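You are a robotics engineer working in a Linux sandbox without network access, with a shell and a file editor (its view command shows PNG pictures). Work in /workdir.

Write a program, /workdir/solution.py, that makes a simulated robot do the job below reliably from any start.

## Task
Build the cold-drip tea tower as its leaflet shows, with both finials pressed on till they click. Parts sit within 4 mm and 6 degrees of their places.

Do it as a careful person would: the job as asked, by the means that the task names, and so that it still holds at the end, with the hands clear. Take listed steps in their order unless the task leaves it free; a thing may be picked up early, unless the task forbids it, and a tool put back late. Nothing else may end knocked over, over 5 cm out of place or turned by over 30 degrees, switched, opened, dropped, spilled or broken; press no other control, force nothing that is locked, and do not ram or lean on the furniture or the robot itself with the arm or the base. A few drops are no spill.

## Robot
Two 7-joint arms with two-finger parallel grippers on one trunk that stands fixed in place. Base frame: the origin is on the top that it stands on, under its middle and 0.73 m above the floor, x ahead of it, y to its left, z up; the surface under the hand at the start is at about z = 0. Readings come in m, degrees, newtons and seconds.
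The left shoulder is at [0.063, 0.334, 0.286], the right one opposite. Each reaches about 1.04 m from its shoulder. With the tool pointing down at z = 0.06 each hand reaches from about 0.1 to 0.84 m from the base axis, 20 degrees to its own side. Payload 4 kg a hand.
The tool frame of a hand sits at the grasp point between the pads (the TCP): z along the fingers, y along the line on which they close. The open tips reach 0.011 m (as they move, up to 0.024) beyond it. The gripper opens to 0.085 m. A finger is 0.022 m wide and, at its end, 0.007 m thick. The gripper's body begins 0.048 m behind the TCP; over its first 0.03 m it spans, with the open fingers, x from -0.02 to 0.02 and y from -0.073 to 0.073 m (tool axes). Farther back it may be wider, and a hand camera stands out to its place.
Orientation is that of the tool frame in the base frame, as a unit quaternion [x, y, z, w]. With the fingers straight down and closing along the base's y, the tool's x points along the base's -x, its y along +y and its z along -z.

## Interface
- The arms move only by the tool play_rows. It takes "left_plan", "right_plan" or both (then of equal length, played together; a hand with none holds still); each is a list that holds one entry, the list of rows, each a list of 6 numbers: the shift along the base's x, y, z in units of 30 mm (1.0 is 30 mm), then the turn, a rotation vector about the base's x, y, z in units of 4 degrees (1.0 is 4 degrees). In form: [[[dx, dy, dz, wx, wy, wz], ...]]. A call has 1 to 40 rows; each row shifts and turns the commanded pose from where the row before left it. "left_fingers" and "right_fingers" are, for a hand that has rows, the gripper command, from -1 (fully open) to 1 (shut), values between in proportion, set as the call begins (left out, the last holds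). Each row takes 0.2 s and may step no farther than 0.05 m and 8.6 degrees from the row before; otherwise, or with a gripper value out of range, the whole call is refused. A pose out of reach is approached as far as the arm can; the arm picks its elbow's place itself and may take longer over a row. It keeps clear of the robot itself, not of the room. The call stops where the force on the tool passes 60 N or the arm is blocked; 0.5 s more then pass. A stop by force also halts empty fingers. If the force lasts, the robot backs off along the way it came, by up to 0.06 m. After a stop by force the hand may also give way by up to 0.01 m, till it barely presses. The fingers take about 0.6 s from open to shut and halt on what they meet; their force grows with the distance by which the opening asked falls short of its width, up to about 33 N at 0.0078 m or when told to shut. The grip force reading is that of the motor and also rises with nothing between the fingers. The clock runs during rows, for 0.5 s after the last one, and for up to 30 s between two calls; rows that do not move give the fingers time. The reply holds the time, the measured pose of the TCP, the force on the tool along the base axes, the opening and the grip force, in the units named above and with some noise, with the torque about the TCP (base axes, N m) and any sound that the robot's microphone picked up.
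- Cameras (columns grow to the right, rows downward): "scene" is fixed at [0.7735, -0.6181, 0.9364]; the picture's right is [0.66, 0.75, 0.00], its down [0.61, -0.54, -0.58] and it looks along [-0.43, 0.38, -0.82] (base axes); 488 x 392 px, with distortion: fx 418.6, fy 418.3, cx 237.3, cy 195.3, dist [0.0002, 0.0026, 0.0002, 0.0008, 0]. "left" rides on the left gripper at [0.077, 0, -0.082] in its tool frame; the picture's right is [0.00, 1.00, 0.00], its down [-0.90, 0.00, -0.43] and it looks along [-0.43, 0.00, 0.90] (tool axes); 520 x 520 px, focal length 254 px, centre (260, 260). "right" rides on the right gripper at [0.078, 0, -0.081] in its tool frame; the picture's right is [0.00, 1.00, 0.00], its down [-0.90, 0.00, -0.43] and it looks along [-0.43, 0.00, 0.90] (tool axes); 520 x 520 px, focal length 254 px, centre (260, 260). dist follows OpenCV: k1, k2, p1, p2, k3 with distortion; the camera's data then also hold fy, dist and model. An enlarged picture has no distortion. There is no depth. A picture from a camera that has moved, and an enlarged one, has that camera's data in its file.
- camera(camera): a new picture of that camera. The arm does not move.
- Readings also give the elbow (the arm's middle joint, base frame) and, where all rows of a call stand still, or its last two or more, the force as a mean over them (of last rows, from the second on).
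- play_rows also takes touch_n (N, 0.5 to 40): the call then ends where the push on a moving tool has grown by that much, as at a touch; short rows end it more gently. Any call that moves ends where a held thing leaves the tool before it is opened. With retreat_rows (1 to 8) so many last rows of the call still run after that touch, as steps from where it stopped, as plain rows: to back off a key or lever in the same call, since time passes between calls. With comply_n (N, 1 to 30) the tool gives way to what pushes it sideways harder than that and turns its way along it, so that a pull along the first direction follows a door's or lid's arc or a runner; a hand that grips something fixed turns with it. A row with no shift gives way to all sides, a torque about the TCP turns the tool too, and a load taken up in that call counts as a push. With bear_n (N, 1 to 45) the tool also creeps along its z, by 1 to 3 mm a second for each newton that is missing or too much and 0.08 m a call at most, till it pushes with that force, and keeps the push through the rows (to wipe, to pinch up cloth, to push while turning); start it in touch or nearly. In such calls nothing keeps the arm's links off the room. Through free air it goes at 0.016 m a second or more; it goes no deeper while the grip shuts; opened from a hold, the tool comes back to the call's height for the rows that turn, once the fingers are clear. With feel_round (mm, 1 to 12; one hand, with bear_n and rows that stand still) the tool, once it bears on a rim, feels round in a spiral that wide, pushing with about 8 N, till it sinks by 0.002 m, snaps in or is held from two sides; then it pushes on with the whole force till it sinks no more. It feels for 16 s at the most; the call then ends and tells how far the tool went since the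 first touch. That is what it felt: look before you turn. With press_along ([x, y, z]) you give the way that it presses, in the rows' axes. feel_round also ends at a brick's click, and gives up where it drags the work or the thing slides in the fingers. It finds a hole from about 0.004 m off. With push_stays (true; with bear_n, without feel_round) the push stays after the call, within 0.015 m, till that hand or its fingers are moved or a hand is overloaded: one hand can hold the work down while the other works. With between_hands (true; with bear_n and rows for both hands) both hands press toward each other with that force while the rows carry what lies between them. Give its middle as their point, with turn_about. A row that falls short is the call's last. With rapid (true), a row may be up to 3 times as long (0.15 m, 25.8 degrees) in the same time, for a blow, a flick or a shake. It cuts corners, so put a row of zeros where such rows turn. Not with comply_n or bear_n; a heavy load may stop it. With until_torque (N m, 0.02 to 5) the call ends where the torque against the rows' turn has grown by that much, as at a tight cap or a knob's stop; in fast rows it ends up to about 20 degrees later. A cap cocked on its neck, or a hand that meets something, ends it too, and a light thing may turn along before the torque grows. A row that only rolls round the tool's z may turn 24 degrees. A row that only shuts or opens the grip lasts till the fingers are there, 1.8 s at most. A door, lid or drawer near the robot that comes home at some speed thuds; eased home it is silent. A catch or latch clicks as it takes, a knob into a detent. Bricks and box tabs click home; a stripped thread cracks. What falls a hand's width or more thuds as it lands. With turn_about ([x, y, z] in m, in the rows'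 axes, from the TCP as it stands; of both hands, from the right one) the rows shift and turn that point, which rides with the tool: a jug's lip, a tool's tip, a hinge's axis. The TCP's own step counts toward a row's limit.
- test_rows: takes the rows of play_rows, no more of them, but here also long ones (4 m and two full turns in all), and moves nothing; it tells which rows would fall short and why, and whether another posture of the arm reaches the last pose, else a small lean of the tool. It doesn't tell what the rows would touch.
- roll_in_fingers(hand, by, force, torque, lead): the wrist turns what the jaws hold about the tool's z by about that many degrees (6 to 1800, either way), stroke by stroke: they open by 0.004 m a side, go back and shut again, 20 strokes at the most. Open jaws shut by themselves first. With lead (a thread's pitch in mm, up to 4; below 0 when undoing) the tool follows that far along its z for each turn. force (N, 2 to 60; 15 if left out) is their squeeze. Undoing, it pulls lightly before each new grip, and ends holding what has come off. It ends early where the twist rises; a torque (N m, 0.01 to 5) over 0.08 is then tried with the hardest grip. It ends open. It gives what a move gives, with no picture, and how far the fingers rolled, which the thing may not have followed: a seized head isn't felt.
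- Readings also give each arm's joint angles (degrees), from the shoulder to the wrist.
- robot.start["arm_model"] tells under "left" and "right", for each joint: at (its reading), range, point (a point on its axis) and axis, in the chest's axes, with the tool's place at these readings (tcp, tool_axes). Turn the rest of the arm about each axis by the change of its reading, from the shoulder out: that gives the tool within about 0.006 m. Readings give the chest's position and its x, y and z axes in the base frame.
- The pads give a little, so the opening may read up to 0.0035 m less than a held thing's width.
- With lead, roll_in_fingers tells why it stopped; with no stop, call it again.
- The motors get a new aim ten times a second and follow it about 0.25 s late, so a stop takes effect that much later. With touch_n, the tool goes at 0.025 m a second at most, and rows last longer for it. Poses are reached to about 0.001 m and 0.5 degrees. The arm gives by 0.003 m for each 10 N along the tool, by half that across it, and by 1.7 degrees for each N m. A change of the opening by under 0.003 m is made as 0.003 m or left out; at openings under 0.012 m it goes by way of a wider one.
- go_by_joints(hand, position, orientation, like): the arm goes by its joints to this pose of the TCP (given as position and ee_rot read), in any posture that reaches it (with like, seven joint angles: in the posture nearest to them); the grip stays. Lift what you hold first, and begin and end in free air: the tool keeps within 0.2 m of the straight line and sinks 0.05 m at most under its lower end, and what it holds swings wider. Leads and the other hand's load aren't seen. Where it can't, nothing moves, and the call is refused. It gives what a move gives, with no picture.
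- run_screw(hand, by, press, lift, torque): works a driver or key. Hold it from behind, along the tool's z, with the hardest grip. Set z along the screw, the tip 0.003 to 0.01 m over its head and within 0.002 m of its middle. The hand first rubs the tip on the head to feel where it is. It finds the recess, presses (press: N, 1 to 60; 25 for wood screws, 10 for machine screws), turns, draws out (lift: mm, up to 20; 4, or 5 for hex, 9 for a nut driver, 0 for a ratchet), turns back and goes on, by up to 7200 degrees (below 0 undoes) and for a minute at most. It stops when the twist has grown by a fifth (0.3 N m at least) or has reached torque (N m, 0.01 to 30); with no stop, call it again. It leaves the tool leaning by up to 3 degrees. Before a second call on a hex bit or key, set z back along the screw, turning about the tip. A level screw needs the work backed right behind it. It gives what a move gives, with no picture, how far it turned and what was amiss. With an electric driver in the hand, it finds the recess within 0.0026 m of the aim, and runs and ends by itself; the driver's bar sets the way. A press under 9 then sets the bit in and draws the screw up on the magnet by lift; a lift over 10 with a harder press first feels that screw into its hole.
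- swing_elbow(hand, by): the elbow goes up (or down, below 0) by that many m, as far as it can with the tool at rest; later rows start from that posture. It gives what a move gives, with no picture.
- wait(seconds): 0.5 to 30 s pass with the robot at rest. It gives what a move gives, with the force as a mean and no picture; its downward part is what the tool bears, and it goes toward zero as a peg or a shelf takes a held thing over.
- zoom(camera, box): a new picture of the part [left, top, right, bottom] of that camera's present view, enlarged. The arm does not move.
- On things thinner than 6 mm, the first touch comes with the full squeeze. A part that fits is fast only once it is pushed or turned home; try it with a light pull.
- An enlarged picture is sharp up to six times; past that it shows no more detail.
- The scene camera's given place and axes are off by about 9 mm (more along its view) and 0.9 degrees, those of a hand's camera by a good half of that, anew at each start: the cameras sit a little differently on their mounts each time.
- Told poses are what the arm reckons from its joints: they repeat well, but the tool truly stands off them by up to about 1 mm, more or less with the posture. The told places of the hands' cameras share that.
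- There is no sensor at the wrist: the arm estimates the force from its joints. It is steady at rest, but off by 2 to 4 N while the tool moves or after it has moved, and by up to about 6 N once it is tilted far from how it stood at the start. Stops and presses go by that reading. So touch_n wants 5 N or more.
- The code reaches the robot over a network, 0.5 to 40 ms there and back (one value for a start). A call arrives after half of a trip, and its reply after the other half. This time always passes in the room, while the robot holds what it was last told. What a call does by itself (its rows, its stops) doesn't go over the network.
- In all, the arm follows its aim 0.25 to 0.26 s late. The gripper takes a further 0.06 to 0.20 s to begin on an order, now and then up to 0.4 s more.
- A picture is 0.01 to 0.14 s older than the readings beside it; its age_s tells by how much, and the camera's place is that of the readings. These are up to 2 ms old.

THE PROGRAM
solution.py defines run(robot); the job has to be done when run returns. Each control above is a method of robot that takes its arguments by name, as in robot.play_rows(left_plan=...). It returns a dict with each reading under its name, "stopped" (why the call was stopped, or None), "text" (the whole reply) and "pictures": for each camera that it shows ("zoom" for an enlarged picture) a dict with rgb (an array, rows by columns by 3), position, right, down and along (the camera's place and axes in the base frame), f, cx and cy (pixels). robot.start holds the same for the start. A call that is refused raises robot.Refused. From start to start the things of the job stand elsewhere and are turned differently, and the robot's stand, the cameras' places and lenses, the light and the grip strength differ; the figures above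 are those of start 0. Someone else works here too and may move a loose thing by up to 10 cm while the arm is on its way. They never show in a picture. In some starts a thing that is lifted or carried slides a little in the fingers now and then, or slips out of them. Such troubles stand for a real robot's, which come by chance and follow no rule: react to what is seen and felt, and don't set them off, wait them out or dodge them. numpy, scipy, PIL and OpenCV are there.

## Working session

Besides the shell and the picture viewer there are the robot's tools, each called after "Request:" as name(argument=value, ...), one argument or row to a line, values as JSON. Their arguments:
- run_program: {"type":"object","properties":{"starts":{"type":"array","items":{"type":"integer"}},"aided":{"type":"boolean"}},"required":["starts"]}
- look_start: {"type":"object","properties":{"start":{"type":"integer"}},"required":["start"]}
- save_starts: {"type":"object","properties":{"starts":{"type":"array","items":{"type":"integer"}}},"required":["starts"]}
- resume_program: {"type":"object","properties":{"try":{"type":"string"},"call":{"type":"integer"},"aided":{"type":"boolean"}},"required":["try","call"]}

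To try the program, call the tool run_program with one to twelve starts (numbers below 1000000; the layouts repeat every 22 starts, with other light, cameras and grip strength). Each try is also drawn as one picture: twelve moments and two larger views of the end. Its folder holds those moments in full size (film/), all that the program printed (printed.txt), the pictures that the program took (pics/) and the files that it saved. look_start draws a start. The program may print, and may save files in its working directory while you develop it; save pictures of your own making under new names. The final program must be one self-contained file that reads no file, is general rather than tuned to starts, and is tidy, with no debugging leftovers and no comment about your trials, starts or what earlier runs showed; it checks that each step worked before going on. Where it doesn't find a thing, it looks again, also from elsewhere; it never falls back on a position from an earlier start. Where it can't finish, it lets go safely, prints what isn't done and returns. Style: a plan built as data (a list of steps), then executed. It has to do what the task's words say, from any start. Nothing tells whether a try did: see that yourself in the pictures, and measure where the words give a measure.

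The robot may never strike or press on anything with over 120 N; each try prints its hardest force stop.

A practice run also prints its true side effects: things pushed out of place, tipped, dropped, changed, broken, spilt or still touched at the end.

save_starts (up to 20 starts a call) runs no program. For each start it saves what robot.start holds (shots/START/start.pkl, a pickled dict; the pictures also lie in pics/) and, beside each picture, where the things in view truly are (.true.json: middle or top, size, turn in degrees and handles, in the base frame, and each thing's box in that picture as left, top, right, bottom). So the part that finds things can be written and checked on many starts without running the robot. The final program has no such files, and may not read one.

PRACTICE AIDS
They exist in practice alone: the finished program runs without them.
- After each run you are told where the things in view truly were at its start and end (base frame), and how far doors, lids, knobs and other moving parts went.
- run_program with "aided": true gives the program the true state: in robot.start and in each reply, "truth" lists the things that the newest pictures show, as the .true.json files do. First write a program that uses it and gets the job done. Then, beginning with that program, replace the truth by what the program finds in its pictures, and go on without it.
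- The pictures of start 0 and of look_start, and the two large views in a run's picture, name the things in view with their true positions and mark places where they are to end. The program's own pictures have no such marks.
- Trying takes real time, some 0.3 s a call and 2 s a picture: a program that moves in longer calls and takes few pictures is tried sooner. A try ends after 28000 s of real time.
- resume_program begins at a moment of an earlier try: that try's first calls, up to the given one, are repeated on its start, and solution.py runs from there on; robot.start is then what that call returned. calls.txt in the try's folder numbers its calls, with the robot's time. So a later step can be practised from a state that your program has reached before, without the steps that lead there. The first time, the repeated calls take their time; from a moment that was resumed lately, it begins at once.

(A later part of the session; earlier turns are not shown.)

```bash
cd /workdir/dev; cat src/40_bench.py src/50_view.py
```

```text
# ---------------------------------------------------------------- the bench and what stands on it

TABLE_DEPTH = 800
LOOSE_HEIGHT = 130                # nothing loose stands taller than this


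def carpet(height):
    """A block over the whole table."""
    return Block(frame_at([0, 0, height - 500]), (3000, 3000, 500))


@dataclass
class Bench:
    """What is known of the table and of the things on it."""
    arms: list
    edge: np.ndarray = None       # on the table's front edge, x along it, y away from the wall
    leaflet: Thing = None
    base: Thing = None
    holders: list = field(default_factory=list)
    loose: list = field(default_factory=list)
    built: dict = field(default_factory=dict)

    def fixtures(self):
        """The blocks of what stands fast on the table."""
        blocks = MAST + [block for arm in self.arms for block in arm.pedestal()]
        if self.leaflet:
            length, width, _ = LEAFLET.slab
            blocks.append(box(self.leaflet.frame, [0, 0, -14], (length + 6, width + 8, 20)))
            blocks.append(box(frame_at(self.leaflet.foot, self.leaflet.heading), [90, 0, -10], (35, width, 130)))
        return blocks

    def bounds(self):
        """The blocks of the wall and of the stretch of the table that holds other people's things."""
        if self.edge is None:
            return []
        return [box(self.edge, [0, -TABLE_DEPTH - 215, 500], (2000, 200, 1000)),
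                box(self.edge, [-1000, -430, 40], (840, 250, 40))]

    def on_table(self, points, margin=0):
        """Whether each point is over the stretch of the table that belongs to the job."""
        along, out, _ = np.moveaxis(within(self.edge, points), -1, 0)
        return (np.abs(along - 340) < 480 - margin) & (np.abs(out + TABLE_DEPTH / 2) < TABLE_DEPTH / 2 - margin)

    def tower(self):
        return [self.base, *self.built.values()]

    def things(self):
        return [thing for thing in [*self.tower(), *self.holders, *self.loose] if thing]

    def other(self, arm):
        return next(a for a in self.arms if a is not arm)

    def park_pose(self, arm):
        """Where an idle arm waits: the left one beside the table, the right one over the leaflet."""
        along = 0 if self.edge is None else heading_of(self.edge[:3, 0])
        return arm.from_polar([380, along + (65 if arm.name == "left" else 14), 430, 0, 0])

    def obstacles(self, arm, without=None, parked=True):
        """All that an arm has to keep clear of, but for the table top."""
        other = self.other(arm)
        return (self.fixtures() + self.bounds() + other.blocks(self.park_pose(other) if parked else other.pose)
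                + [block for thing in self.things() if thing is not without for block in thing.blocks()])

    def supports(self, step):
        """The parts that take the part of a step, by the x of their places."""
        if step.on is BASE:
            return {0: self.base}
        return {done.x: thing for done, thing in self.built.items() if done.kind is step.on and step.x in (0, done.x)}

    def seat(self, step):
        """Where the part of a step has to go, as the parts under it stand."""
        supports = self.supports(step)
        feet = np.array([thing.foot + self.base.frame[:3, 0] * (step.x - x) for x, thing in supports.items()])
        heading = self.base.heading
        if len(supports) == 2:
            heading = heading_of(supports[PEG_X].foot - supports[-PEG_X].foot)
        return frame_at([*feet.mean(0)[:2], self.base.foot[2] + step.z], heading)


# ---------------------------------------------------------------- choosing grasps and paths

TILTS = (0, -15, 15, -30, 30, -42)
STEEP_TILTS = (22, 38, -50, -58, -66)


def ready_opening(kind):
    """How far the fingers open to reach round a part and to let go of it."""
    return min(FULL_OPENING, kind.width + 18)


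def lift_height(thing):
    """How far over its grasp the hand is clear of a part, and the part of its holder."""
    if not thing.upright:
        return 50
    return max(thing.kind.height - thing.kind.grip_low + 22, 60)


def resting(thing):
    """The frame in which a part that is let go comes to rest: the nearest of its stances."""
    lean, z = min(thing.kind.stances, key=lambda stance: abs(stance[0] - angle_between(thing.axis, UP))
                  + abs(stance[1] - thing.foot[2]))
    return frame_at([*thing.foot[:2], z], heading_of(thing.axis) if lean else thing.heading, lean)


def grasps(thing):
    """The hand poses that take hold of a part."""
    kind, tip = thing.kind, finger_tip(thing.kind.width)
    turns = (0, 180) if kind.slab else range(0, 360, 15) if thing.upright else (0, 180)
    if kind is FINIAL and not thing.upright:    # its ball can also be gripped askew
        turns = (0, 180, -20, 20, 160, 200)
    poses = []
    for turn, tilt in itertools.product(turns, TILTS if thing.upright else TILTS + STEEP_TILTS):
        aside = np.clip(tilt / 7.5, -4, 4)
        cosine, side_drop = np.cos(np.radians(tilt)), (11 - abs(aside)) * abs(np.sin(np.radians(tilt)))
        if thing.upright:
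            depth = 6
            point = thing.foot + UP * (kind.grip_low + depth * cosine + side_drop)
        else:
            point = thing.foot + thing.axis * kind.grip_lying
            depth = min((point[2] - 2 - side_drop) / cosine, 15)
        poses.append(pose_with([aside, 0, tip - depth], point, thing.heading + turn, tilt))
    return np.array(poses)


def grip_of(grasp, thing):
    return np.linalg.inv(tool_frame(grasp)) @ thing.frame


def upright_tilt(grip):
    """The hand's tilt at which a part, held so, stands upright."""
    return np.degrees(np.arctan2(-grip[0, 2], -grip[2, 2]))


def placements(kind, grip, seat):
    """The hand poses that put a part, held so, upright on a seat."""
    headings = heading_of(seat[:3, 0]) + np.arange(0, 360, 180 if kind.slab else 15)
    return np.array([pose_with(grip[:3, 3], seat[:3, 3], heading, upright_tilt(grip)) for heading in headings])


def awkwardness(arm, poses, opening, rise, blocks):
    """A cost for working at each pose and up to a height over it; infinite where that can't be done."""
    column = np.stack([raised(poses, height) for height in np.linspace(0, rise, 4)], 1)
    room = arm.joint_room(column).min(1)
    for barred in arm.barred:
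        room[(np.abs(np.column_stack([(poses - barred)[:, :2], wrap(poses - barred)[:, 3:]])) < (25, 25, 20, 8)).all(1)] = 0
    cost = np.full(len(poses), np.inf)
    able = np.flatnonzero(room > 0)
    if len(able):
        gap = arm.clearance(column[able].reshape(-1, 5), opening, blocks).reshape(len(able), -1).min(1)
        gap = np.minimum(gap, arm.clearance(poses[able], opening, [carpet(0)]) + 8)
        _, lift, *_, twist = arm.posture(poses[able])[0].T
        cost[able] = np.where(gap < 2.5, np.inf, 20 / np.clip(gap, 2.5, 30) + 8 / (np.minimum(room[able], 30) + 2)
                              + (twist / 130) ** 2 + (np.minimum(lift - 10, 0) / 20) ** 2)
    return cost


def placement_costs(bench, arm, thing, grip, seat):
    poses = placements(thing.kind, grip, seat)
    if abs(poses[0, 4]) > 92:
        return poses, np.full(len(poses), np.inf)
    rise = max(thing.kind.plunge + 35, lift_height(Thing(thing.kind, seat)) - 10)
    costs = awkwardness(arm, poses, ready_opening(thing.kind), rise, bench.obstacles(arm, thing))
    return poses, costs + (poses[:, 4] / 60) ** 2


def holds(bench, thing):
    """The holds (cost, arm, grasp) that can be taken on a part, the best first."""
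    found, poses = [], grasps(thing)
    for arm in bench.arms:
        costs = awkwardness(arm, poses, ready_opening(thing.kind), lift_height(thing), bench.obstacles(arm, thing))
        costs += (poses[:, 4] / (20 if thing.upright else 50)) ** 2
        found += [(cost, arm, pose) for cost, pose in zip(costs, poses) if np.isfinite(cost)]
    return sorted(found, key=lambda hold: hold[0])


def righting_holds(bench, thing):
    """The holds on a lying part by which it can be stood up on the table."""
    return [(cost, arm, grasp) for cost, arm, grasp in holds(bench, thing)
            if abs(upright_tilt(grip_of(grasp, thing))) < 68 and abs(grip_of(grasp, thing)[1, 2]) < 0.05]


def best_way(bench, things, seat):
    """The best way (cost, thing, arm, grasp) to take one of these parts and put it on a seat, or None."""
    found, onward = [], {}
    for thing in things:
        for cost, arm, grasp in holds(bench, thing) if thing.upright or thing.kind is not FINIAL else []:
            key = thing, arm, round(upright_tilt(grip_of(grasp, thing)))
            if key not in onward:
                onward[key] = placement_costs(bench, arm, thing, grip_of(grasp, thing), seat)[1].min()
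            if np.isfinite(onward[key]):
                found.append((cost + onward[key], thing, arm, grasp))
    return min(found, key=lambda way: way[0], default=None)


def free_spots(bench, thing, few=24):
    """The few best spots (cost, point) to put a part down on: roomy ones, and near."""
    spots = np.vstack([thing.middle * [1, 1, 0], GRID[::12, ::12][bench.on_table(GRID[::12, ::12], 70)]])
    blocks = bench.fixtures() + bench.bounds() + [block for other in bench.things() if other is not thing
                                                  for block in other.blocks()]
    room = np.min([block.distance(spots + UP * 20) for block in blocks], axis=0) - thing.kind.radius
    costs = np.maximum(100 - room, 0) / 40 + np.linalg.norm(spots - thing.middle, axis=1) / 150
    return [(costs[i], spots[i]) for i in np.argsort(costs) if room[i] > 25][:few]


def shifts(bench, thing, righted):
    """Ways (cost, arm, grasp, hand pose) to put a part on a free spot, stood up or as it is; the best first."""
    found, spots = [], free_spots(bench, thing)
    for cost, arm, grasp in (righting_holds if righted else holds)(bench, thing)[:6]:
        grip, blocks = grip_of(grasp, thing), bench.obstacles(arm, thing)
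        tilt, height = (upright_tilt(grip), thing.kind.height / 2) if righted else (grasp[4], thing.middle[2])
        for extra, spot in spots:
            poses = np.array([pose_with(placed(grip, UP * thing.kind.height / 2), spot + UP * height, heading, tilt)
                              for heading in range(0, 360, 30)])
            costs = cost + extra + awkwardness(arm, poses, ready_opening(thing.kind), 60, blocks) + (tilt / 50) ** 2
            found += [(costs[i], arm, grasp, poses[i]) for i in np.argsort(costs)[:4] if np.isfinite(costs[i])]
    return sorted(found, key=lambda way: way[0])


def best_shift(bench, thing, seat):
    """The best way (cost, thing, arm, grasp, hand pose) to put a part down so that it is easier to seat, or None."""
    found, start = [], thing.frame
    for righted in (True, False) if thing.kind is FINIAL and not thing.upright else (False,):
        for cost, arm, grasp, pose in shifts(bench, thing, righted)[:12]:
            thing.frame = tool_frame(pose) @ np.linalg.inv(tool_frame(grasp)) @ start
            if thing.kind is FINIAL and not thing.upright:
                onward = [hold[0] + 10 for hold in righting_holds(bench, thing)]
            else:
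                onward = [way[0] for way in [best_way(bench, [thing], seat)] if way]
            thing.frame = start
            found += [(cost + rest, thing, arm, grasp, pose) for rest in onward[:1]]
    return min(found, key=lambda way: way[0], default=None)


def vantage(bench, arm, point, turn, tilt, distance, clear_of):
    """A pose, over a height and as near as can be to the wished one, from which the camera sees a point."""
    wishes = np.array(list(itertools.product(range(-100, 101, 25), range(-30, 31, 15), (0, 50, 100))))
    bearing = heading_of(point - arm.shoulder)
    poses = np.array([pose_with([60, 0, distance + back - 82], point, bearing + a, b) for a, b, back in wishes])
    costs = awkwardness(arm, poses, arm.opening, 0, bench.obstacles(arm) + [carpet(clear_of)])
    costs += (((wishes - [turn, tilt, 0]) / [25, 15, 60]) ** 2).sum(1) + np.where(poses[:, 0] > -20, 0, np.inf)
    if np.isinf(costs.min()):
        raise NoPath(f"the {arm.name} hand cannot look there")
    return poses[costs.argmin()]


def route(arm, goal, opening, blocks):
    """Poses, a row apart, that lead the arm and its load clear of the blocks to a goal."""
    start, end = arm.polar(arm.pose), arm.polar(goal)
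    blocks = blocks + [carpet(0)]
    ends = np.array([arm.pose, goal])
    elbows = np.array([arm.chain(arm.joints)[0][3], arm.posture(goal)[1]])
    gaps, rooms = arm.clearance(ends, opening, blocks, elbows, True), arm.joint_room(ends)

    def over(corner, z):
        """The corner, raised towards z as far as the arm can follow."""
        for height in np.arange(max(z, corner[2]), corner[2], -20):
            if arm.joint_room(arm.from_polar([*corner[:2], height, *corner[3:]])) > 0:
                return np.array([*corner[:2], height, *corner[3:]])
        return corner

    def candidates():
        cruise = min(start[2], end[2])
        if np.linalg.norm(goal[:2] - arm.pose[:2]) > 70:
            cruise = max(cruise, LOOSE_HEIGHT + 40 + (arm.held.kind.grip_low if arm.held else 0))
        else:
            yield [start, end]
        for z in range(int(cruise), 520, 40):
            yield [start, over(start, z), over(end, z), end]
        chance = np.random.default_rng(0)
        for _ in range(400):
            z = chance.uniform(250, 520)
            vias = [(start + (end - start) * t) * [0, 1, 0, 1, chance.uniform()]
                    + [chance.uniform(250, 600), chance.normal(0, 12), z, chance.normal(0, 30), 0]
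                    for t in sorted(chance.uniform(0, 1, chance.integers(1, 3)))]
            yield [start, over(start, z * chance.uniform(0.3, 1)), *vias, over(end, z * chance.uniform(0.3, 1)), end]

    for wanted in (30, 14):
        for corners in candidates():
            fine = arm.sweep(corners, 14, 4)
            if arm.joint_room(fine).min() < min(0, rooms.min() - 1):
                continue
            away = np.linalg.norm(fine[:, None, :3] - ends[:, :3], axis=2)
            needed = np.minimum((gaps - 1.5 + 0.12 * np.maximum(away - 50, 0)).min(1), wanted)
            if (arm.clearance(fine[::3], opening, blocks, None, True) < needed[::3]).any():
                continue
            elbows = arm.follow(fine)
            if elbows is not None and (arm.clearance(fine, opening, blocks, elbows, True) >= needed).all():
                legs = [arm.sweep([a, b]) for a, b in itertools.pairwise(corners) if np.abs(a - b).max() > 0.01]
                return np.vstack(legs or [goal[None]])
    raise NoPath(f"no clear path for the {arm.name} hand")

# ---------------------------------------------------------------- pictures

class View:
    """A picture from a hand's camera, with the place of that hand."""

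    def __init__(self, picture, arm):
        self.arm, self.reading = arm, arm.frame
        self.fingers = finger_blocks(arm.frame, arm.opening)
        self.load = arm.held.blocks() if arm.held else []
        self.rgb = np.asarray(picture["rgb"], np.uint8)
        self.focal, self.centre = picture["f"], np.array([picture["cx"], picture["cy"]]) - 0.5
        self.told = np.eye(4)
        self.told[:3, :3] = Rotation.from_matrix(
            np.column_stack([picture["right"], picture["down"], picture["along"]])).as_matrix()
        self.told[:3, 3] = 1000 * np.array(picture["position"])

    @property
    def frame(self):
        return self.arm.datum @ self.told @ self.arm.mount

    @property
    def tool(self):
        return self.arm.datum @ self.told @ np.linalg.inv(self.arm.camera)

    @property
    def eye(self):
        return self.frame[:3, 3]

    def project(self, points):
        local = within(self.frame, points)
        return local[..., :2] / np.maximum(local[..., 2:], 1) * self.focal + self.centre

    def shows(self, pixels, margin=0):
        return ((pixels > margin) & (pixels < np.array(self.rgb.shape[1::-1]) - 1 - margin)).all(-1)

    def colours(self, points):
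        """The picture's colours where a table of points shows."""
        pixels = self.project(points).astype(np.float32)
        return cv2.remap(self.rgb.astype(np.float32), pixels, None, cv2.INTER_LINEAR, borderMode=cv2.BORDER_REPLICATE)


# ---------------------------------------------------------------- fitting outlines to edges

PAD_WEIGHT = 20                   # the pads' edges count much, as no error of the arm enters them


def dotted(lines, spacing):
    """Points along straight lines, and the lines' directions at them."""
    points, directions = [], []
    for a, b in lines:
        count = round(np.linalg.norm(b - a) / spacing)
        points += [a + (b - a) * (i + 0.5) / count for i in range(count)]
        directions += [unit(b - a)] * count
    return points, directions


def outline(kind, eye):
    """Points on the edges of a part as seen from the eye, and the edges' directions, in its own frame."""
    lines, spacing = [], np.clip(kind.radius / 6, 1.5, 4)
    if kind.slab:
        length, width, height = kind.slab
        corners = np.array([[length, width, 0], [-length, width, 0], [-length, -width, 0], [length, -width, 0]])
        for a, b in zip(corners, np.roll(corners, 1, 0)):
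            lines += [(a, b), (a + UP * height, b + UP * height), (a, a + UP * height)]
    tiers = [(*low, *high, 0) for low, high in itertools.pairwise(kind.profile) if high[1] > low[1]]
    for r0, z0, r1, z1, x in tiers + [(r, kind.slab[2], r, top, x) for r, top, x in kind.pegs]:
        out = eye - [x, 0, z0]
        cosine = (r0 + (r1 - r0) * out[2] / (z1 - z0)) / max(np.hypot(*out[:2]), 1e-6)
        if abs(cosine) < 0.95:
            for side in level(heading_of(out) + np.degrees(np.arccos(cosine)) * np.array([-1, 1])):
                lines.append((side * r0 + [x, 0, z0], side * r1 + [x, 0, z1]))
    points, directions = dotted(lines, spacing)
    bends = {bend: (before, after) for before, bend, after in zip(*(kind.profile[i:] for i in range(3)))}
    for ring in dict.fromkeys([*kind.rings, *bends]):
        count = max(16, round(2 * np.pi * ring[0] / spacing))
        rim, out, shown = circle(*ring, count=count), circle(1, 0, count=count), np.full(count, True)
        if ring not in kind.rings:      # a bend shows only where the surface turns from the eye
            slopes = np.diff([bends[ring][0], ring, bends[ring][1]], axis=0)
            shown = np.prod([((out * dz - UP * dr) * (eye - rim)).sum(1) for dr, dz in slopes], axis=0) < 0
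        points += list(rim[shown])
        directions += list(np.cross(UP, out[shown]))
    return np.array(points), np.array(directions)


def visible_outline(thing, eye, blocks):
    """The points and directions of a thing's outline that neither it nor the blocks hide."""
    points, directions = outline(thing.kind, within(thing.frame, eye))
    points, directions = placed(thing.frame, points), directions @ thing.frame[:3, :3].T
    hidden = points[:, 2] < -1
    for block in thing.blocks(min) if thing.kind.tint != "glass" else []:
        hidden |= block.hides(eye, points, -0.1)
    for block in blocks:
        hidden |= block.hides(eye, points, 0.6)
    return points[~hidden], directions[~hidden]


@dataclass
class Edges:
    """For points on an outline: the edges that a picture shows across it."""
    points: np.ndarray
    across: np.ndarray        # square to the outline and to the line of sight
    pixel: np.ndarray         # the size of a pixel at the point
    offsets: np.ndarray       # how far across the strongest few edges lie
    strengths: np.ndarray     # from 0 for grain to 1 for a plain edge

    @staticmethod
    def joined(parts):
        return Edges(*(np.concatenate(column) for column in zip(*(vars(part).values() for part in parts))))

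    def lever(self, pivot):
        """How far each point moves across for a shift and for a turn about the pivot."""
        return np.hstack([self.across, np.radians(np.cross(self.points - pivot, self.across))])

    def match(self, moved, tolerance):
        """How well each edge meets its point, once the points have moved across by so much."""
        width = np.hypot(tolerance, 0.6 * self.pixel)[:, None]
        return self.strengths * np.exp(-0.5 * ((self.offsets - moved[..., None]) / width) ** 2)


def find_edges(view, thing, blocks, reach):
    """Look for edges across as much of a thing's outline as shows."""
    hand = view.fingers + view.load * (thing is not view.arm.held)
    return edges_across(view, *visible_outline(thing, view.eye, blocks + hand), reach)


def pad_edges(view, reach):
    """Look for the edges of the open fingers' pads."""
    lines = [placed(view.tool, np.multiply(line, [1, side, 1])) for line in PAD_LINES for side in (-1, 1)]
    if edges := edges_across(view, *map(np.array, dotted(lines, 1.5)), reach):
        edges.strengths *= PAD_WEIGHT
    return edges


def edges_across(view, points, directions, reach, few=4):
    """The edges across an outline, up to a distance; None if too little of it is in the picture."""
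    shown = view.shows(view.project(points), 3)
    if shown.sum() < 8:
        return None
    points, directions = points[shown], directions[shown]
    across = unit(np.cross(directions, points - view.eye))
    pixel = within(view.frame, points)[:, 2] / view.focal
    step = 0.6 * np.median(pixel)
    blur = max(1.7, min(reach / 12, 0.8) / step)
    side = int(reach / step + 2 * blur + 2)
    line = points[:, None] + across[:, None] * (step * np.arange(-side, side + 1))[:, None]
    lines = [line + directions[:, None] * along * max(step, 0.25) for along in (-3, -1.5, 0, 1.5, 3)]
    colours = view.colours(np.vstack(lines)).reshape(len(lines), *line.shape).mean(0)
    slope = np.linalg.norm(gaussian_filter1d(colours, blur, axis=1, order=1, mode="nearest"), axis=2)
    left, middle, right = slope[:, :-2], slope[:, 1:-1], slope[:, 2:]
    places = np.arange(1 - side, side) + (left - right) / np.minimum(2 * (left + right - 2 * middle), -1e-9)
    grain = (0.4 + 0.008 * colours.mean(2)[:, 1:-1]) / blur * 1.5
    rival = maximum_filter1d(middle, 2 * int(3.5 * blur) + 1, axis=1) + 1e-6
    strengths = (middle > left) * (middle >= right) * middle ** 2 / (middle ** 2 + grain ** 2) * np.sqrt(middle / rival)
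    best = np.argsort(-strengths, axis=1)[:, :few]
    return Edges(points, across, pixel, np.take_along_axis(np.clip(places, -side, side), best, 1) * step,
                 np.take_along_axis(strengths, best, 1))


def best_guess(edges, lever, tolerance):
    """Of many changes within their spreads, the one that brings the most points onto edges."""
    count = lever.shape[1]
    guesses = qmc.Halton(count, seed=0).random(min(30 * 5 ** count, 2500)) * 2 - 1
    some = np.linspace(0, len(lever) - 1, min(len(lever), 300)).astype(int)
    fewer = Edges(*(column[some] for column in vars(edges).values()))
    return guesses[fewer.match(guesses @ lever[some].T, tolerance).max(2).sum(1).argmax()]


def settle(edges, lever, change, tolerances):
    """The change, in units of its own spread, that draws the points onto the edges nearest to them."""
    rows = np.arange(len(lever))
    for tolerance in tolerances:
        match = edges.match(lever @ change, tolerance)
        best = match.argmax(1)
        weights = match[rows, best] / (0.5 ** 2 + edges.pixel ** 2)
        change = np.linalg.solve((lever.T * weights) @ lever + np.eye(len(change)),
                                 (lever.T * weights) @ edges.offsets[rows, best])
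    return change


def moved(frame, pivot, change):
    """The frame after a shift and a turn about the pivot, both along the base's axes."""
    return frame_at(pivot) @ nudged(np.eye(4), change) @ frame_at(-pivot) @ frame


def fit(views, things, freedoms, blocks):
    """Move things as one till their outlines meet the edges in the views; how well they then do, from 0 to 1.

    Each row of freedoms is a shift and a turn by which the things may be off.
    """
    freedoms, kind = np.array(freedoms, float), things[0].kind
    shifts, turns = np.linalg.norm(freedoms.reshape(-1, 2, 3), axis=2).T
    size = (shifts + np.radians(turns) * max(kind.radius, kind.height / 2)).max()
    for reach in (size + 1, min(size, 3), 1.5):
        found = [find_edges(view, thing, blocks + solid_blocks(t for t in things if t is not thing), reach)
                 for thing in things for view in views]
        if not any(found):
            return 0.0
        edges, pivot = Edges.joined(filter(None, found)), things[0].middle
        lever = edges.lever(pivot) @ freedoms.T
        tolerance = max(reach / 7, 0.3)
        change = best_guess(edges, lever, tolerance) if reach > size else np.zeros(len(freedoms))
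        change = settle(edges, lever, change, np.geomspace(tolerance, max(tolerance / 2, 0.25), 6))
        for thing in things:
            thing.frame = moved(thing.frame, pivot, change @ freedoms)
    return edges.match(lever @ change, 0.4).max(1).sum() / (len(lever) + 5)


def sliding(reach, turn=0):
    """The freedoms of a thing that stays on its level."""
    return [[reach, 0, 0, 0, 0, 0], [0, reach, 0, 0, 0, 0]] + [[0, 0, 0, 0, 0, turn]] * bool(turn)


def fit_best(views, thing, tries, blocks):
    """Fit a thing from several starts (frame, freedoms, handicap) and keep the best; how well that fits."""
    results = []
    for thing.frame, freedoms, handicap in tries:
        quality = fit(views, [thing], freedoms, blocks)
        results.append((quality - handicap, quality, thing.frame))
    _, quality, thing.frame = max(results, key=lambda result: result[0])
    return quality


def fit_loose(views, thing, reach, blocks):
    """Fit a part that rests on the table or a holder; with a wide reach, it is also tried other ways round."""
    kind, frames = thing.kind, [thing.frame]
    if reach >= 8 and kind is FINIAL:
        ball, (lean, z) = placed(thing.frame, UP * kind.grip_lying) * [1, 1, 0], kind.stances[0]
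        frames = [frame_at(ball + UP * z - level(heading) * kind.grip_lying, heading, lean)
                  for heading in thing.heading + np.arange(0, 360, 45)] + [frame_at(ball)]
    elif reach >= 8 and not thing.upright:
        frames.append(moved(thing.frame, thing.middle, np.array([0, 0, 0, 0, 0, 180])))
    upright, lying = sliding(reach, reach * 0.7 * bool(kind.slab)), sliding(reach, min(70 * reach / kind.height, 23))
    return fit_best(views, thing, [(frame, upright if frame[2, 2] > 0.9 else lying, 0) for frame in frames], blocks)


def fit_held(view, arm):
    """Fit the part in the fingers: it is as it was gripped, unless a slip explains the view plainly better."""
    thing, (x, y, z) = arm.held, view.tool[:3, :3].T
    still = [[*0.5 * y, 0, 0, 0]]
    down_then = view.tool[:3, :3] @ -arm.source[2, :3]
    tries = [(still, 0), (still + [[0, 0, 14, 0, 0, 0]], 0.03), (still + [[*10 * down_then, 0, 0, 0]], 0.04),
             ([[*6 * x, 0, 0, 0], [*6 * z, 0, 0, 0], [0, 0, 0, *8 * y], *still], 0.09)]
    quality = fit_best([view], thing, [(view.tool @ arm.grip, *each) for each in tries], [])
    arm.grip = np.linalg.inv(view.tool) @ thing.frame
    return quality


def shown_share(view, thing, blocks):
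    """The share of a thing's outline that the view shows."""
    points = visible_outline(thing, view.eye, blocks + view.fingers + view.load)[0]
    return view.shows(view.project(points), 3).sum() / max(len(visible_outline(thing, view.eye, [])[0]), 1)


def match_readings(arm, views):
    """Work out the lever and the fixed shift by which the camera's told place differs from the tool's."""
    rows = np.vstack([np.hstack([view.reading[:3, :3], np.eye(3)]) for view in views] + [0.1 * np.eye(6)[3:]])
    gaps = np.concatenate([(view.told - view.reading)[:3, 3] for view in views] + [np.zeros(3)])
    arm.camera[:3, 3], shift = np.split(np.linalg.lstsq(rows, gaps, rcond=None)[0], 2)
    arm.datum = frame_at(-shift)


def calibrate(arm, views, thing, blocks):
    """Work out how the arm's camera truly sits, from views of the open fingers and of one thing.

    Returns how well the worse of the two then meets the edges, from 0 to 1.
    """
    spread, freedoms = np.diag([16, 16, 20, 0.5, 0.5, 0.5]), np.array(sliding(15, 3))

    def lever(view, edges, loose):
        own = -edges.lever(view.eye) @ np.kron(np.eye(2), view.frame[:3, :3]) @ spread
        return np.hstack([own, edges.lever(thing.middle) @ freedoms.T * loose])

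    def gathered(reach, pad_reach):
        found = [(view, pad_edges(view, pad_reach), 0) for view in views if pad_reach]
        found += [(view, find_edges(view, thing, blocks, reach), 1) for view in views if reach]
        found = [each for each in found if each[1]]
        return Edges.joined(edges for _, edges, _ in found), np.vstack([lever(*each) for each in found])

    def guess_shift(reach):
        edges, levers = gathered(0, reach)
        shift = best_guess(edges, levers[:, :3] * reach / 22, reach / 10) * reach / 22
        arm.mount = nudged(arm.mount, np.append(shift, [0, 0, 0]) @ spread)

    def draw_in(reaches, pad_reach):
        for reach in reaches:
            change = settle(*gathered(reach, pad_reach), np.zeros(9), np.geomspace(reach / 2, reach / 6, 10))
            arm.mount = nudged(arm.mount, change[:6] @ spread)
            thing.frame = moved(thing.frame, thing.middle, change[6:] @ freedoms)

    guess_shift(22)
    fit(views, [thing], freedoms, blocks)
    draw_in((14, 9, 6, 4), 0)
    guess_shift(5)
    draw_in((6, 4, 3, 2), 2)
    pads = gathered(0, 2)[0]
    pad_quality = pads.match(np.zeros(len(pads.points)), 0.4).max(1).mean() / PAD_WEIGHT
    return min(fit(views, [thing], sliding(1), blocks), pad_quality)
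```

```bash
cd /workdir/dev; cat src/55_find.py src/60_rig.py
```

```text
# ---------------------------------------------------------------- finding things by their colour

# Brightness, red against green and green against blue, as logarithms against the table's, and their spreads.
SHADES = [
    ("table", (0, 0, 0), (0.15, 0.03, 0.045)),
    ("table", (-0.3, 0.05, 0.05), (0.2, 0.035, 0.05)),
    ("beech", (0.2, -0.06, -0.06), (0.08, 0.02, 0.03)),
    ("glass", (-0.14, -0.13, -0.13), (0.14, 0.06, 0.055)),
    ("slate", (-0.47, -0.2, -0.32), (0.18, 0.035, 0.04)),
    ("walnut", (-0.48, 0.17, 0.02), (0.24, 0.06, 0.12)),
    ("walnut", (-0.2, 0.04, -0.18), (0.16, 0.06, 0.08)),
    ("brass", (-0.2, 0.06, 0.55), (0.45, 0.15, 0.25)),
    ("leaves", (-0.92, -0.23, -0.13), (0.2, 0.06, 0.08)),
    ("paper", (0.35, -0.19, -0.3), (0.25, 0.04, 0.05)),
    ("paper", (0.1, -0.17, -0.27), (0.3, 0.05, 0.06)),
    ("other", (-0.8, -0.1, -0.15), (0.6, 0.25, 0.25)),
]
TINTS = sorted({tint for tint, _, _ in SHADES})
CELL = 4
GRID = np.mgrid[-240:900:CELL, -760:520:CELL, :1][..., 0].transpose(1, 2, 0).astype(float)


def tint_shares(view, blocks):
    """For each pixel the share, in percent, that each tint has in it; all zero where one of the blocks shows."""
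    logs = np.log(cv2.GaussianBlur(view.rgb.astype(np.float32), None, 0.7) + 4)
    shades = np.dstack([logs.mean(2), logs[..., 0] - logs[..., 1], logs[..., 1] - logs[..., 2]])
    wooden = (np.abs(shades - [5.2, 0.3, 0.4]) < [0.85, 0.2, 0.2]).all(2)
    shares = np.zeros((*wooden.shape, len(TINTS)), np.float32)
    if wooden.any():
        shades -= np.median(shades[wooden], axis=0)
        for tint, mean, spread in SHADES:
            odds = np.exp(-0.5 * (((shades - mean) / spread) ** 2).sum(2)) / np.prod(spread) ** 0.7
            shares[..., TINTS.index(tint)] += odds + 1e-3 * (tint == "other")
        shares /= shares.sum(2, keepdims=True)
    pixels = (np.mgrid[:104, :104].T + 0.5) * len(wooden) / 104
    rays = unit(np.dstack([pixels - view.centre, np.full((104, 104), view.focal)])) @ view.frame[:3, :3].T
    far = view.eye + rays * view.eye[2] / np.maximum(-rays[..., 2:], 0.1)
    hidden = np.any([block.hides(view.eye, far, 3) for block in view.fingers + view.load + blocks], axis=0)
    shares[cv2.resize(hidden.astype(np.uint8), wooden.shape, interpolation=cv2.INTER_NEAREST) > 0] = 0
    return np.round(100 * shares).astype(np.uint8)


def probes(kind, lying):
    """Points in a part, with weights that sum to 1, and points just beside it, with weights that sum to -1."""
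    if kind.slab:
        spread = np.array(list(itertools.product(np.linspace(-1, 1, 8), np.linspace(-1, 1, 8))))
        rim = spread[np.abs(spread).max(1) == 1]
        flat = np.vstack([spread * np.subtract(kind.slab[:2], 5), rim * np.add(kind.slab[:2], 8)])
        weights = np.append(np.full(len(spread), 1 / len(spread)), np.full(len(rim), -1 / len(rim)))
        return np.column_stack([flat, np.full(len(flat), kind.slab[2])]), weights
    heights = np.linspace(2 if lying or kind.tint == "glass" else max(kind.grip_low - 8, 2), kind.height - 2, 8)
    radii = np.interp(heights, *np.transpose(kind.profile)[::-1])
    weights = radii ** 2 / (radii @ radii)
    rings = [*zip(0.6 * radii, heights, weights), *zip(radii + 8, heights, -weights * (1 - 0.3 * lying))]
    rings += [(3, -7, -0.15), (3, kind.height + 7, -0.15)] * lying
    return np.vstack([circle(r, z, count=8) for r, z, _ in rings]), np.repeat([ring[2] / 8 for ring in rings], 8)


class Survey:
    """What several views together show of the room over the table."""

    def __init__(self, views, blocks):
        self.views, self.blocks = views, blocks
        self.shares = [tint_shares(view, blocks) for view in views]
        self.layers = {}

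    def layer(self, tint, z):
        """Over GRID, how much the views speak for a tint at a height: from -0.3 to 0.7, and 0 where unseen."""
        z = 8 * round(z / 8)
        if z not in self.layers:
            total = np.zeros((*GRID.shape[:2], len(TINTS)), np.float32)
            for view, shares in zip(self.views, self.shares):
                pixels = view.project(GRID + UP * z)
                shown = view.shows(pixels)
                columns, rows = np.round(pixels[shown]).astype(int).T
                total[shown] += shares[rows, columns]
            seen = total.sum(2, keepdims=True)
            self.layers[z] = np.round(100 * (total - 0.3 * seen) / (seen + 100)).astype(np.int8)
        return self.layers[z][..., TINTS.index(tint)] * np.float32(0.01)

    def table_edge(self):
        """The frame of the table's front edge, where the wood ends to the robot's left or ahead."""
        wood = (self.layer("table", 0) + self.layer("beech", 0)).ravel()
        seen = wood != 0
        drops = []
        for heading in range(10, 120):
            strips = np.clip(GRID.reshape(-1, 3)[seen] @ level(heading) // CELL, 0, 160).astype(int)
            summed = np.cumsum(np.bincount(strips, wood[seen] + 0.1, 161))
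            drops += [(2 * summed[i] - summed[i - 10] - summed[i + 10], heading, i + 1) for i in range(60, 150)]
        _, heading, strip = max(drops)
        return frame_at(level(heading) * strip * CELL, heading - 90)

    def candidates(self, kind, stance, allowed, few):
        """The few best places (score, thing) for a part that rests so, among the allowed cells of GRID."""
        lean, z = stance
        points, weights = probes(kind, lean != 0)
        span = 360 if lean else 180 if kind.slab else 1
        frames = [frame_at(UP * z - level(heading) * kind.height / 2 * (lean > 0), heading, lean)
                  for heading in np.arange(0, span, np.clip(450 / max(kind.radius, kind.height / 2), 3, 15))]
        best, which, found = np.zeros(GRID.shape[:2]), np.zeros(GRID.shape[:2], int), []
        for index, frame in enumerate(frames):
            score = sum(weight * np.roll(self.layer(kind.tint, point[2]), -np.rint(point[:2] / CELL).astype(int), (0, 1))
                        for weight, point in zip(weights.tolist(), placed(frame, points)))
            better = allowed & (score > best)
            best[better], which[better] = score[better], index
        while len(found) < few and best.max() > 0.08:
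            cell = np.unravel_index(best.argmax(), best.shape)
            thing = Thing(kind, frame_at(GRID[cell]) @ frames[which[cell]])
            found.append((best[cell], thing))
            best[np.linalg.norm(GRID - GRID[cell], axis=2) < max(30, 1.5 * min(kind.slab[:2] or [kind.radius]))] = 0
        return found

    def sharpest(self, point, few=7):
        """The few views that show a point the largest."""
        views = [view for view in self.views if view.shows(view.project(point), 10)
                 and not any(block.hides(view.eye, point) for block in view.fingers + self.blocks)]
        return sorted(views, key=lambda view: np.linalg.norm(view.eye - point))[:few]

    def find(self, kinds, allowed, known, stances):
        """As many parts of these kinds as the views plainly show in the allowed cells, apart from the known things."""
        rated, kinds, found = [], list(kinds), []
        for kind in dict.fromkeys(kinds):
            for stance in kind.stances[stances]:
                for score, thing in self.candidates(kind, stance, allowed, kinds.count(kind) + 3):
                    quality = fit_loose(self.sharpest(thing.middle), thing, np.clip(kind.radius / 2, 8, 13), self.blocks)
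                    if score > 0.15 and quality > 0.3:
                        rated.append((quality + score / 4, thing))
        for _, thing in sorted(rated, key=lambda pair: -pair[0]):
            if thing.kind in kinds and not any(overlap(thing, other) for other in known + found):
                kinds.remove(thing.kind)
                found.append(thing)
        return found


def overlap(a, b):
    """Whether two things would have to share their room; a holder may have parts in it."""
    if RACK in (a.kind, b.kind) and {a.kind, b.kind} & {WALNUT, BRASS, NEEDLE} or REST in (a.kind, b.kind):
        return False
    return any(block.distance(np.vstack([one.points, one.middle])).min() < -3
               for one, other in ((a, b), (b, a)) for block in other.blocks())

# ---------------------------------------------------------------- the robot's controls

PICTURE_SIZE = 520


class Rig:
    """The robot's controls in this program's units; it keeps the arms' readings up to date."""

    def __init__(self, robot):
        self.robot = robot
        self.arms = [Arm(name, robot.start) for name in ("left", "right")]
        self.snaps = 0            # how often a push fit was heard to go home

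    def call(self, control, **arguments):
        try:
            reply = getattr(self.robot, control)(**arguments)
        except self.robot.Refused as refusal:
            raise Setback(f"{control} was refused: {refusal}") from refusal
        self.snaps += "heard: snap" in reply["text"]
        for arm in self.arms:
            if arm.name + "_position" in reply:
                arm.read(reply)
        return reply

    def picture(self, arm, around=None, margin=0):
        """A picture from a hand's camera, enlarged to hold the points around, if given, with a margin."""
        if around is None:
            return View(self.call("camera", camera=arm.name)["pictures"][arm.name], arm)
        local = within(arm.frame @ arm.camera @ arm.mount, around)
        local = np.vstack([local + [shift, shift, 0] for shift in (-margin, margin)])
        pixels = np.clip(local[:, :2] / np.maximum(local[:, 2:], 1) * arm.focal + PICTURE_SIZE / 2, 0, PICTURE_SIZE)
        low, high = pixels.min(0), pixels.max(0)
        size = np.clip((high - low).max(), PICTURE_SIZE / 6, PICTURE_SIZE)
        corner = np.clip((low + high - size) / 2, 0, PICTURE_SIZE - size)
        window = np.floor(corner).astype(int).tolist() + (np.floor(corner) + int(size)).astype(int).tolist()
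        return View(self.call("zoom", camera=arm.name, box=window)["pictures"]["zoom"], arm)

    def play(self, arm, poses, opening=None, **options):
        """Play one row for each pose, forty to a call, till a call is stopped."""
        frames = np.array([arm.aim] + [tool_frame(pose) for pose in poses])
        turns = Rotation.from_matrix(frames[1:, :3, :3] @ frames[:-1, :3, :3].transpose(0, 2, 1))
        rows = np.hstack([np.diff(frames[:, :3, 3], axis=0) / 30, turns.as_rotvec(degrees=True) / 4])
        if opening is not None:
            options[arm.name + "_fingers"] = float(1 - 2 * opening / FULL_OPENING)
        for first in range(0, len(rows), 40):
            reply = self.call("play_rows", **{arm.name + "_plan": [rows[first:first + 40].tolist()]}, **options)
            if reply["stopped"] or "out of reach" in reply["text"]:
                arm.aim = arm.frame
                return reply
        astray = np.linalg.norm(arm.frame[:3, 3] - frames[-1, :3, 3]) > 2
        arm.aim = blended(frames[-1], arm.frame, 0 if "touch_n" in options else 1 if astray else 0.5)
        return reply

    def line(self, arm, goal, stride=30, **options):
        """Go straight to a pose near by."""
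        start = pose_of(arm.aim)
        change = goal - start
        change[3] = wrap(change[3])
        rows = int(max(np.linalg.norm(change[:3]) / stride, np.linalg.norm(change[3:]) / 7)) + 1
        return self.play(arm, start + change * np.arange(1, rows + 1)[:, None] / rows, **options)

    def fingers(self, arm, opening):
        self.call("play_rows", **{arm.name + "_plan": [[[0] * 6]],
                                  arm.name + "_fingers": float(1 - 2 * opening / FULL_OPENING)})

    def unfold(self, arm, pose):
        """Go to a pose by the joints, into the posture with the elbow up."""
        reply = self.call("go_by_joints", hand=arm.name, position=(pose[:3] / 1000).tolist(),
                          orientation=Rotation.from_matrix(tool_axes(pose)).as_quat().tolist(),
                          like=arm.joint_angles(pose).tolist())
        arm.aim = arm.frame if reply["stopped"] else tool_frame(pose)
        return reply
```

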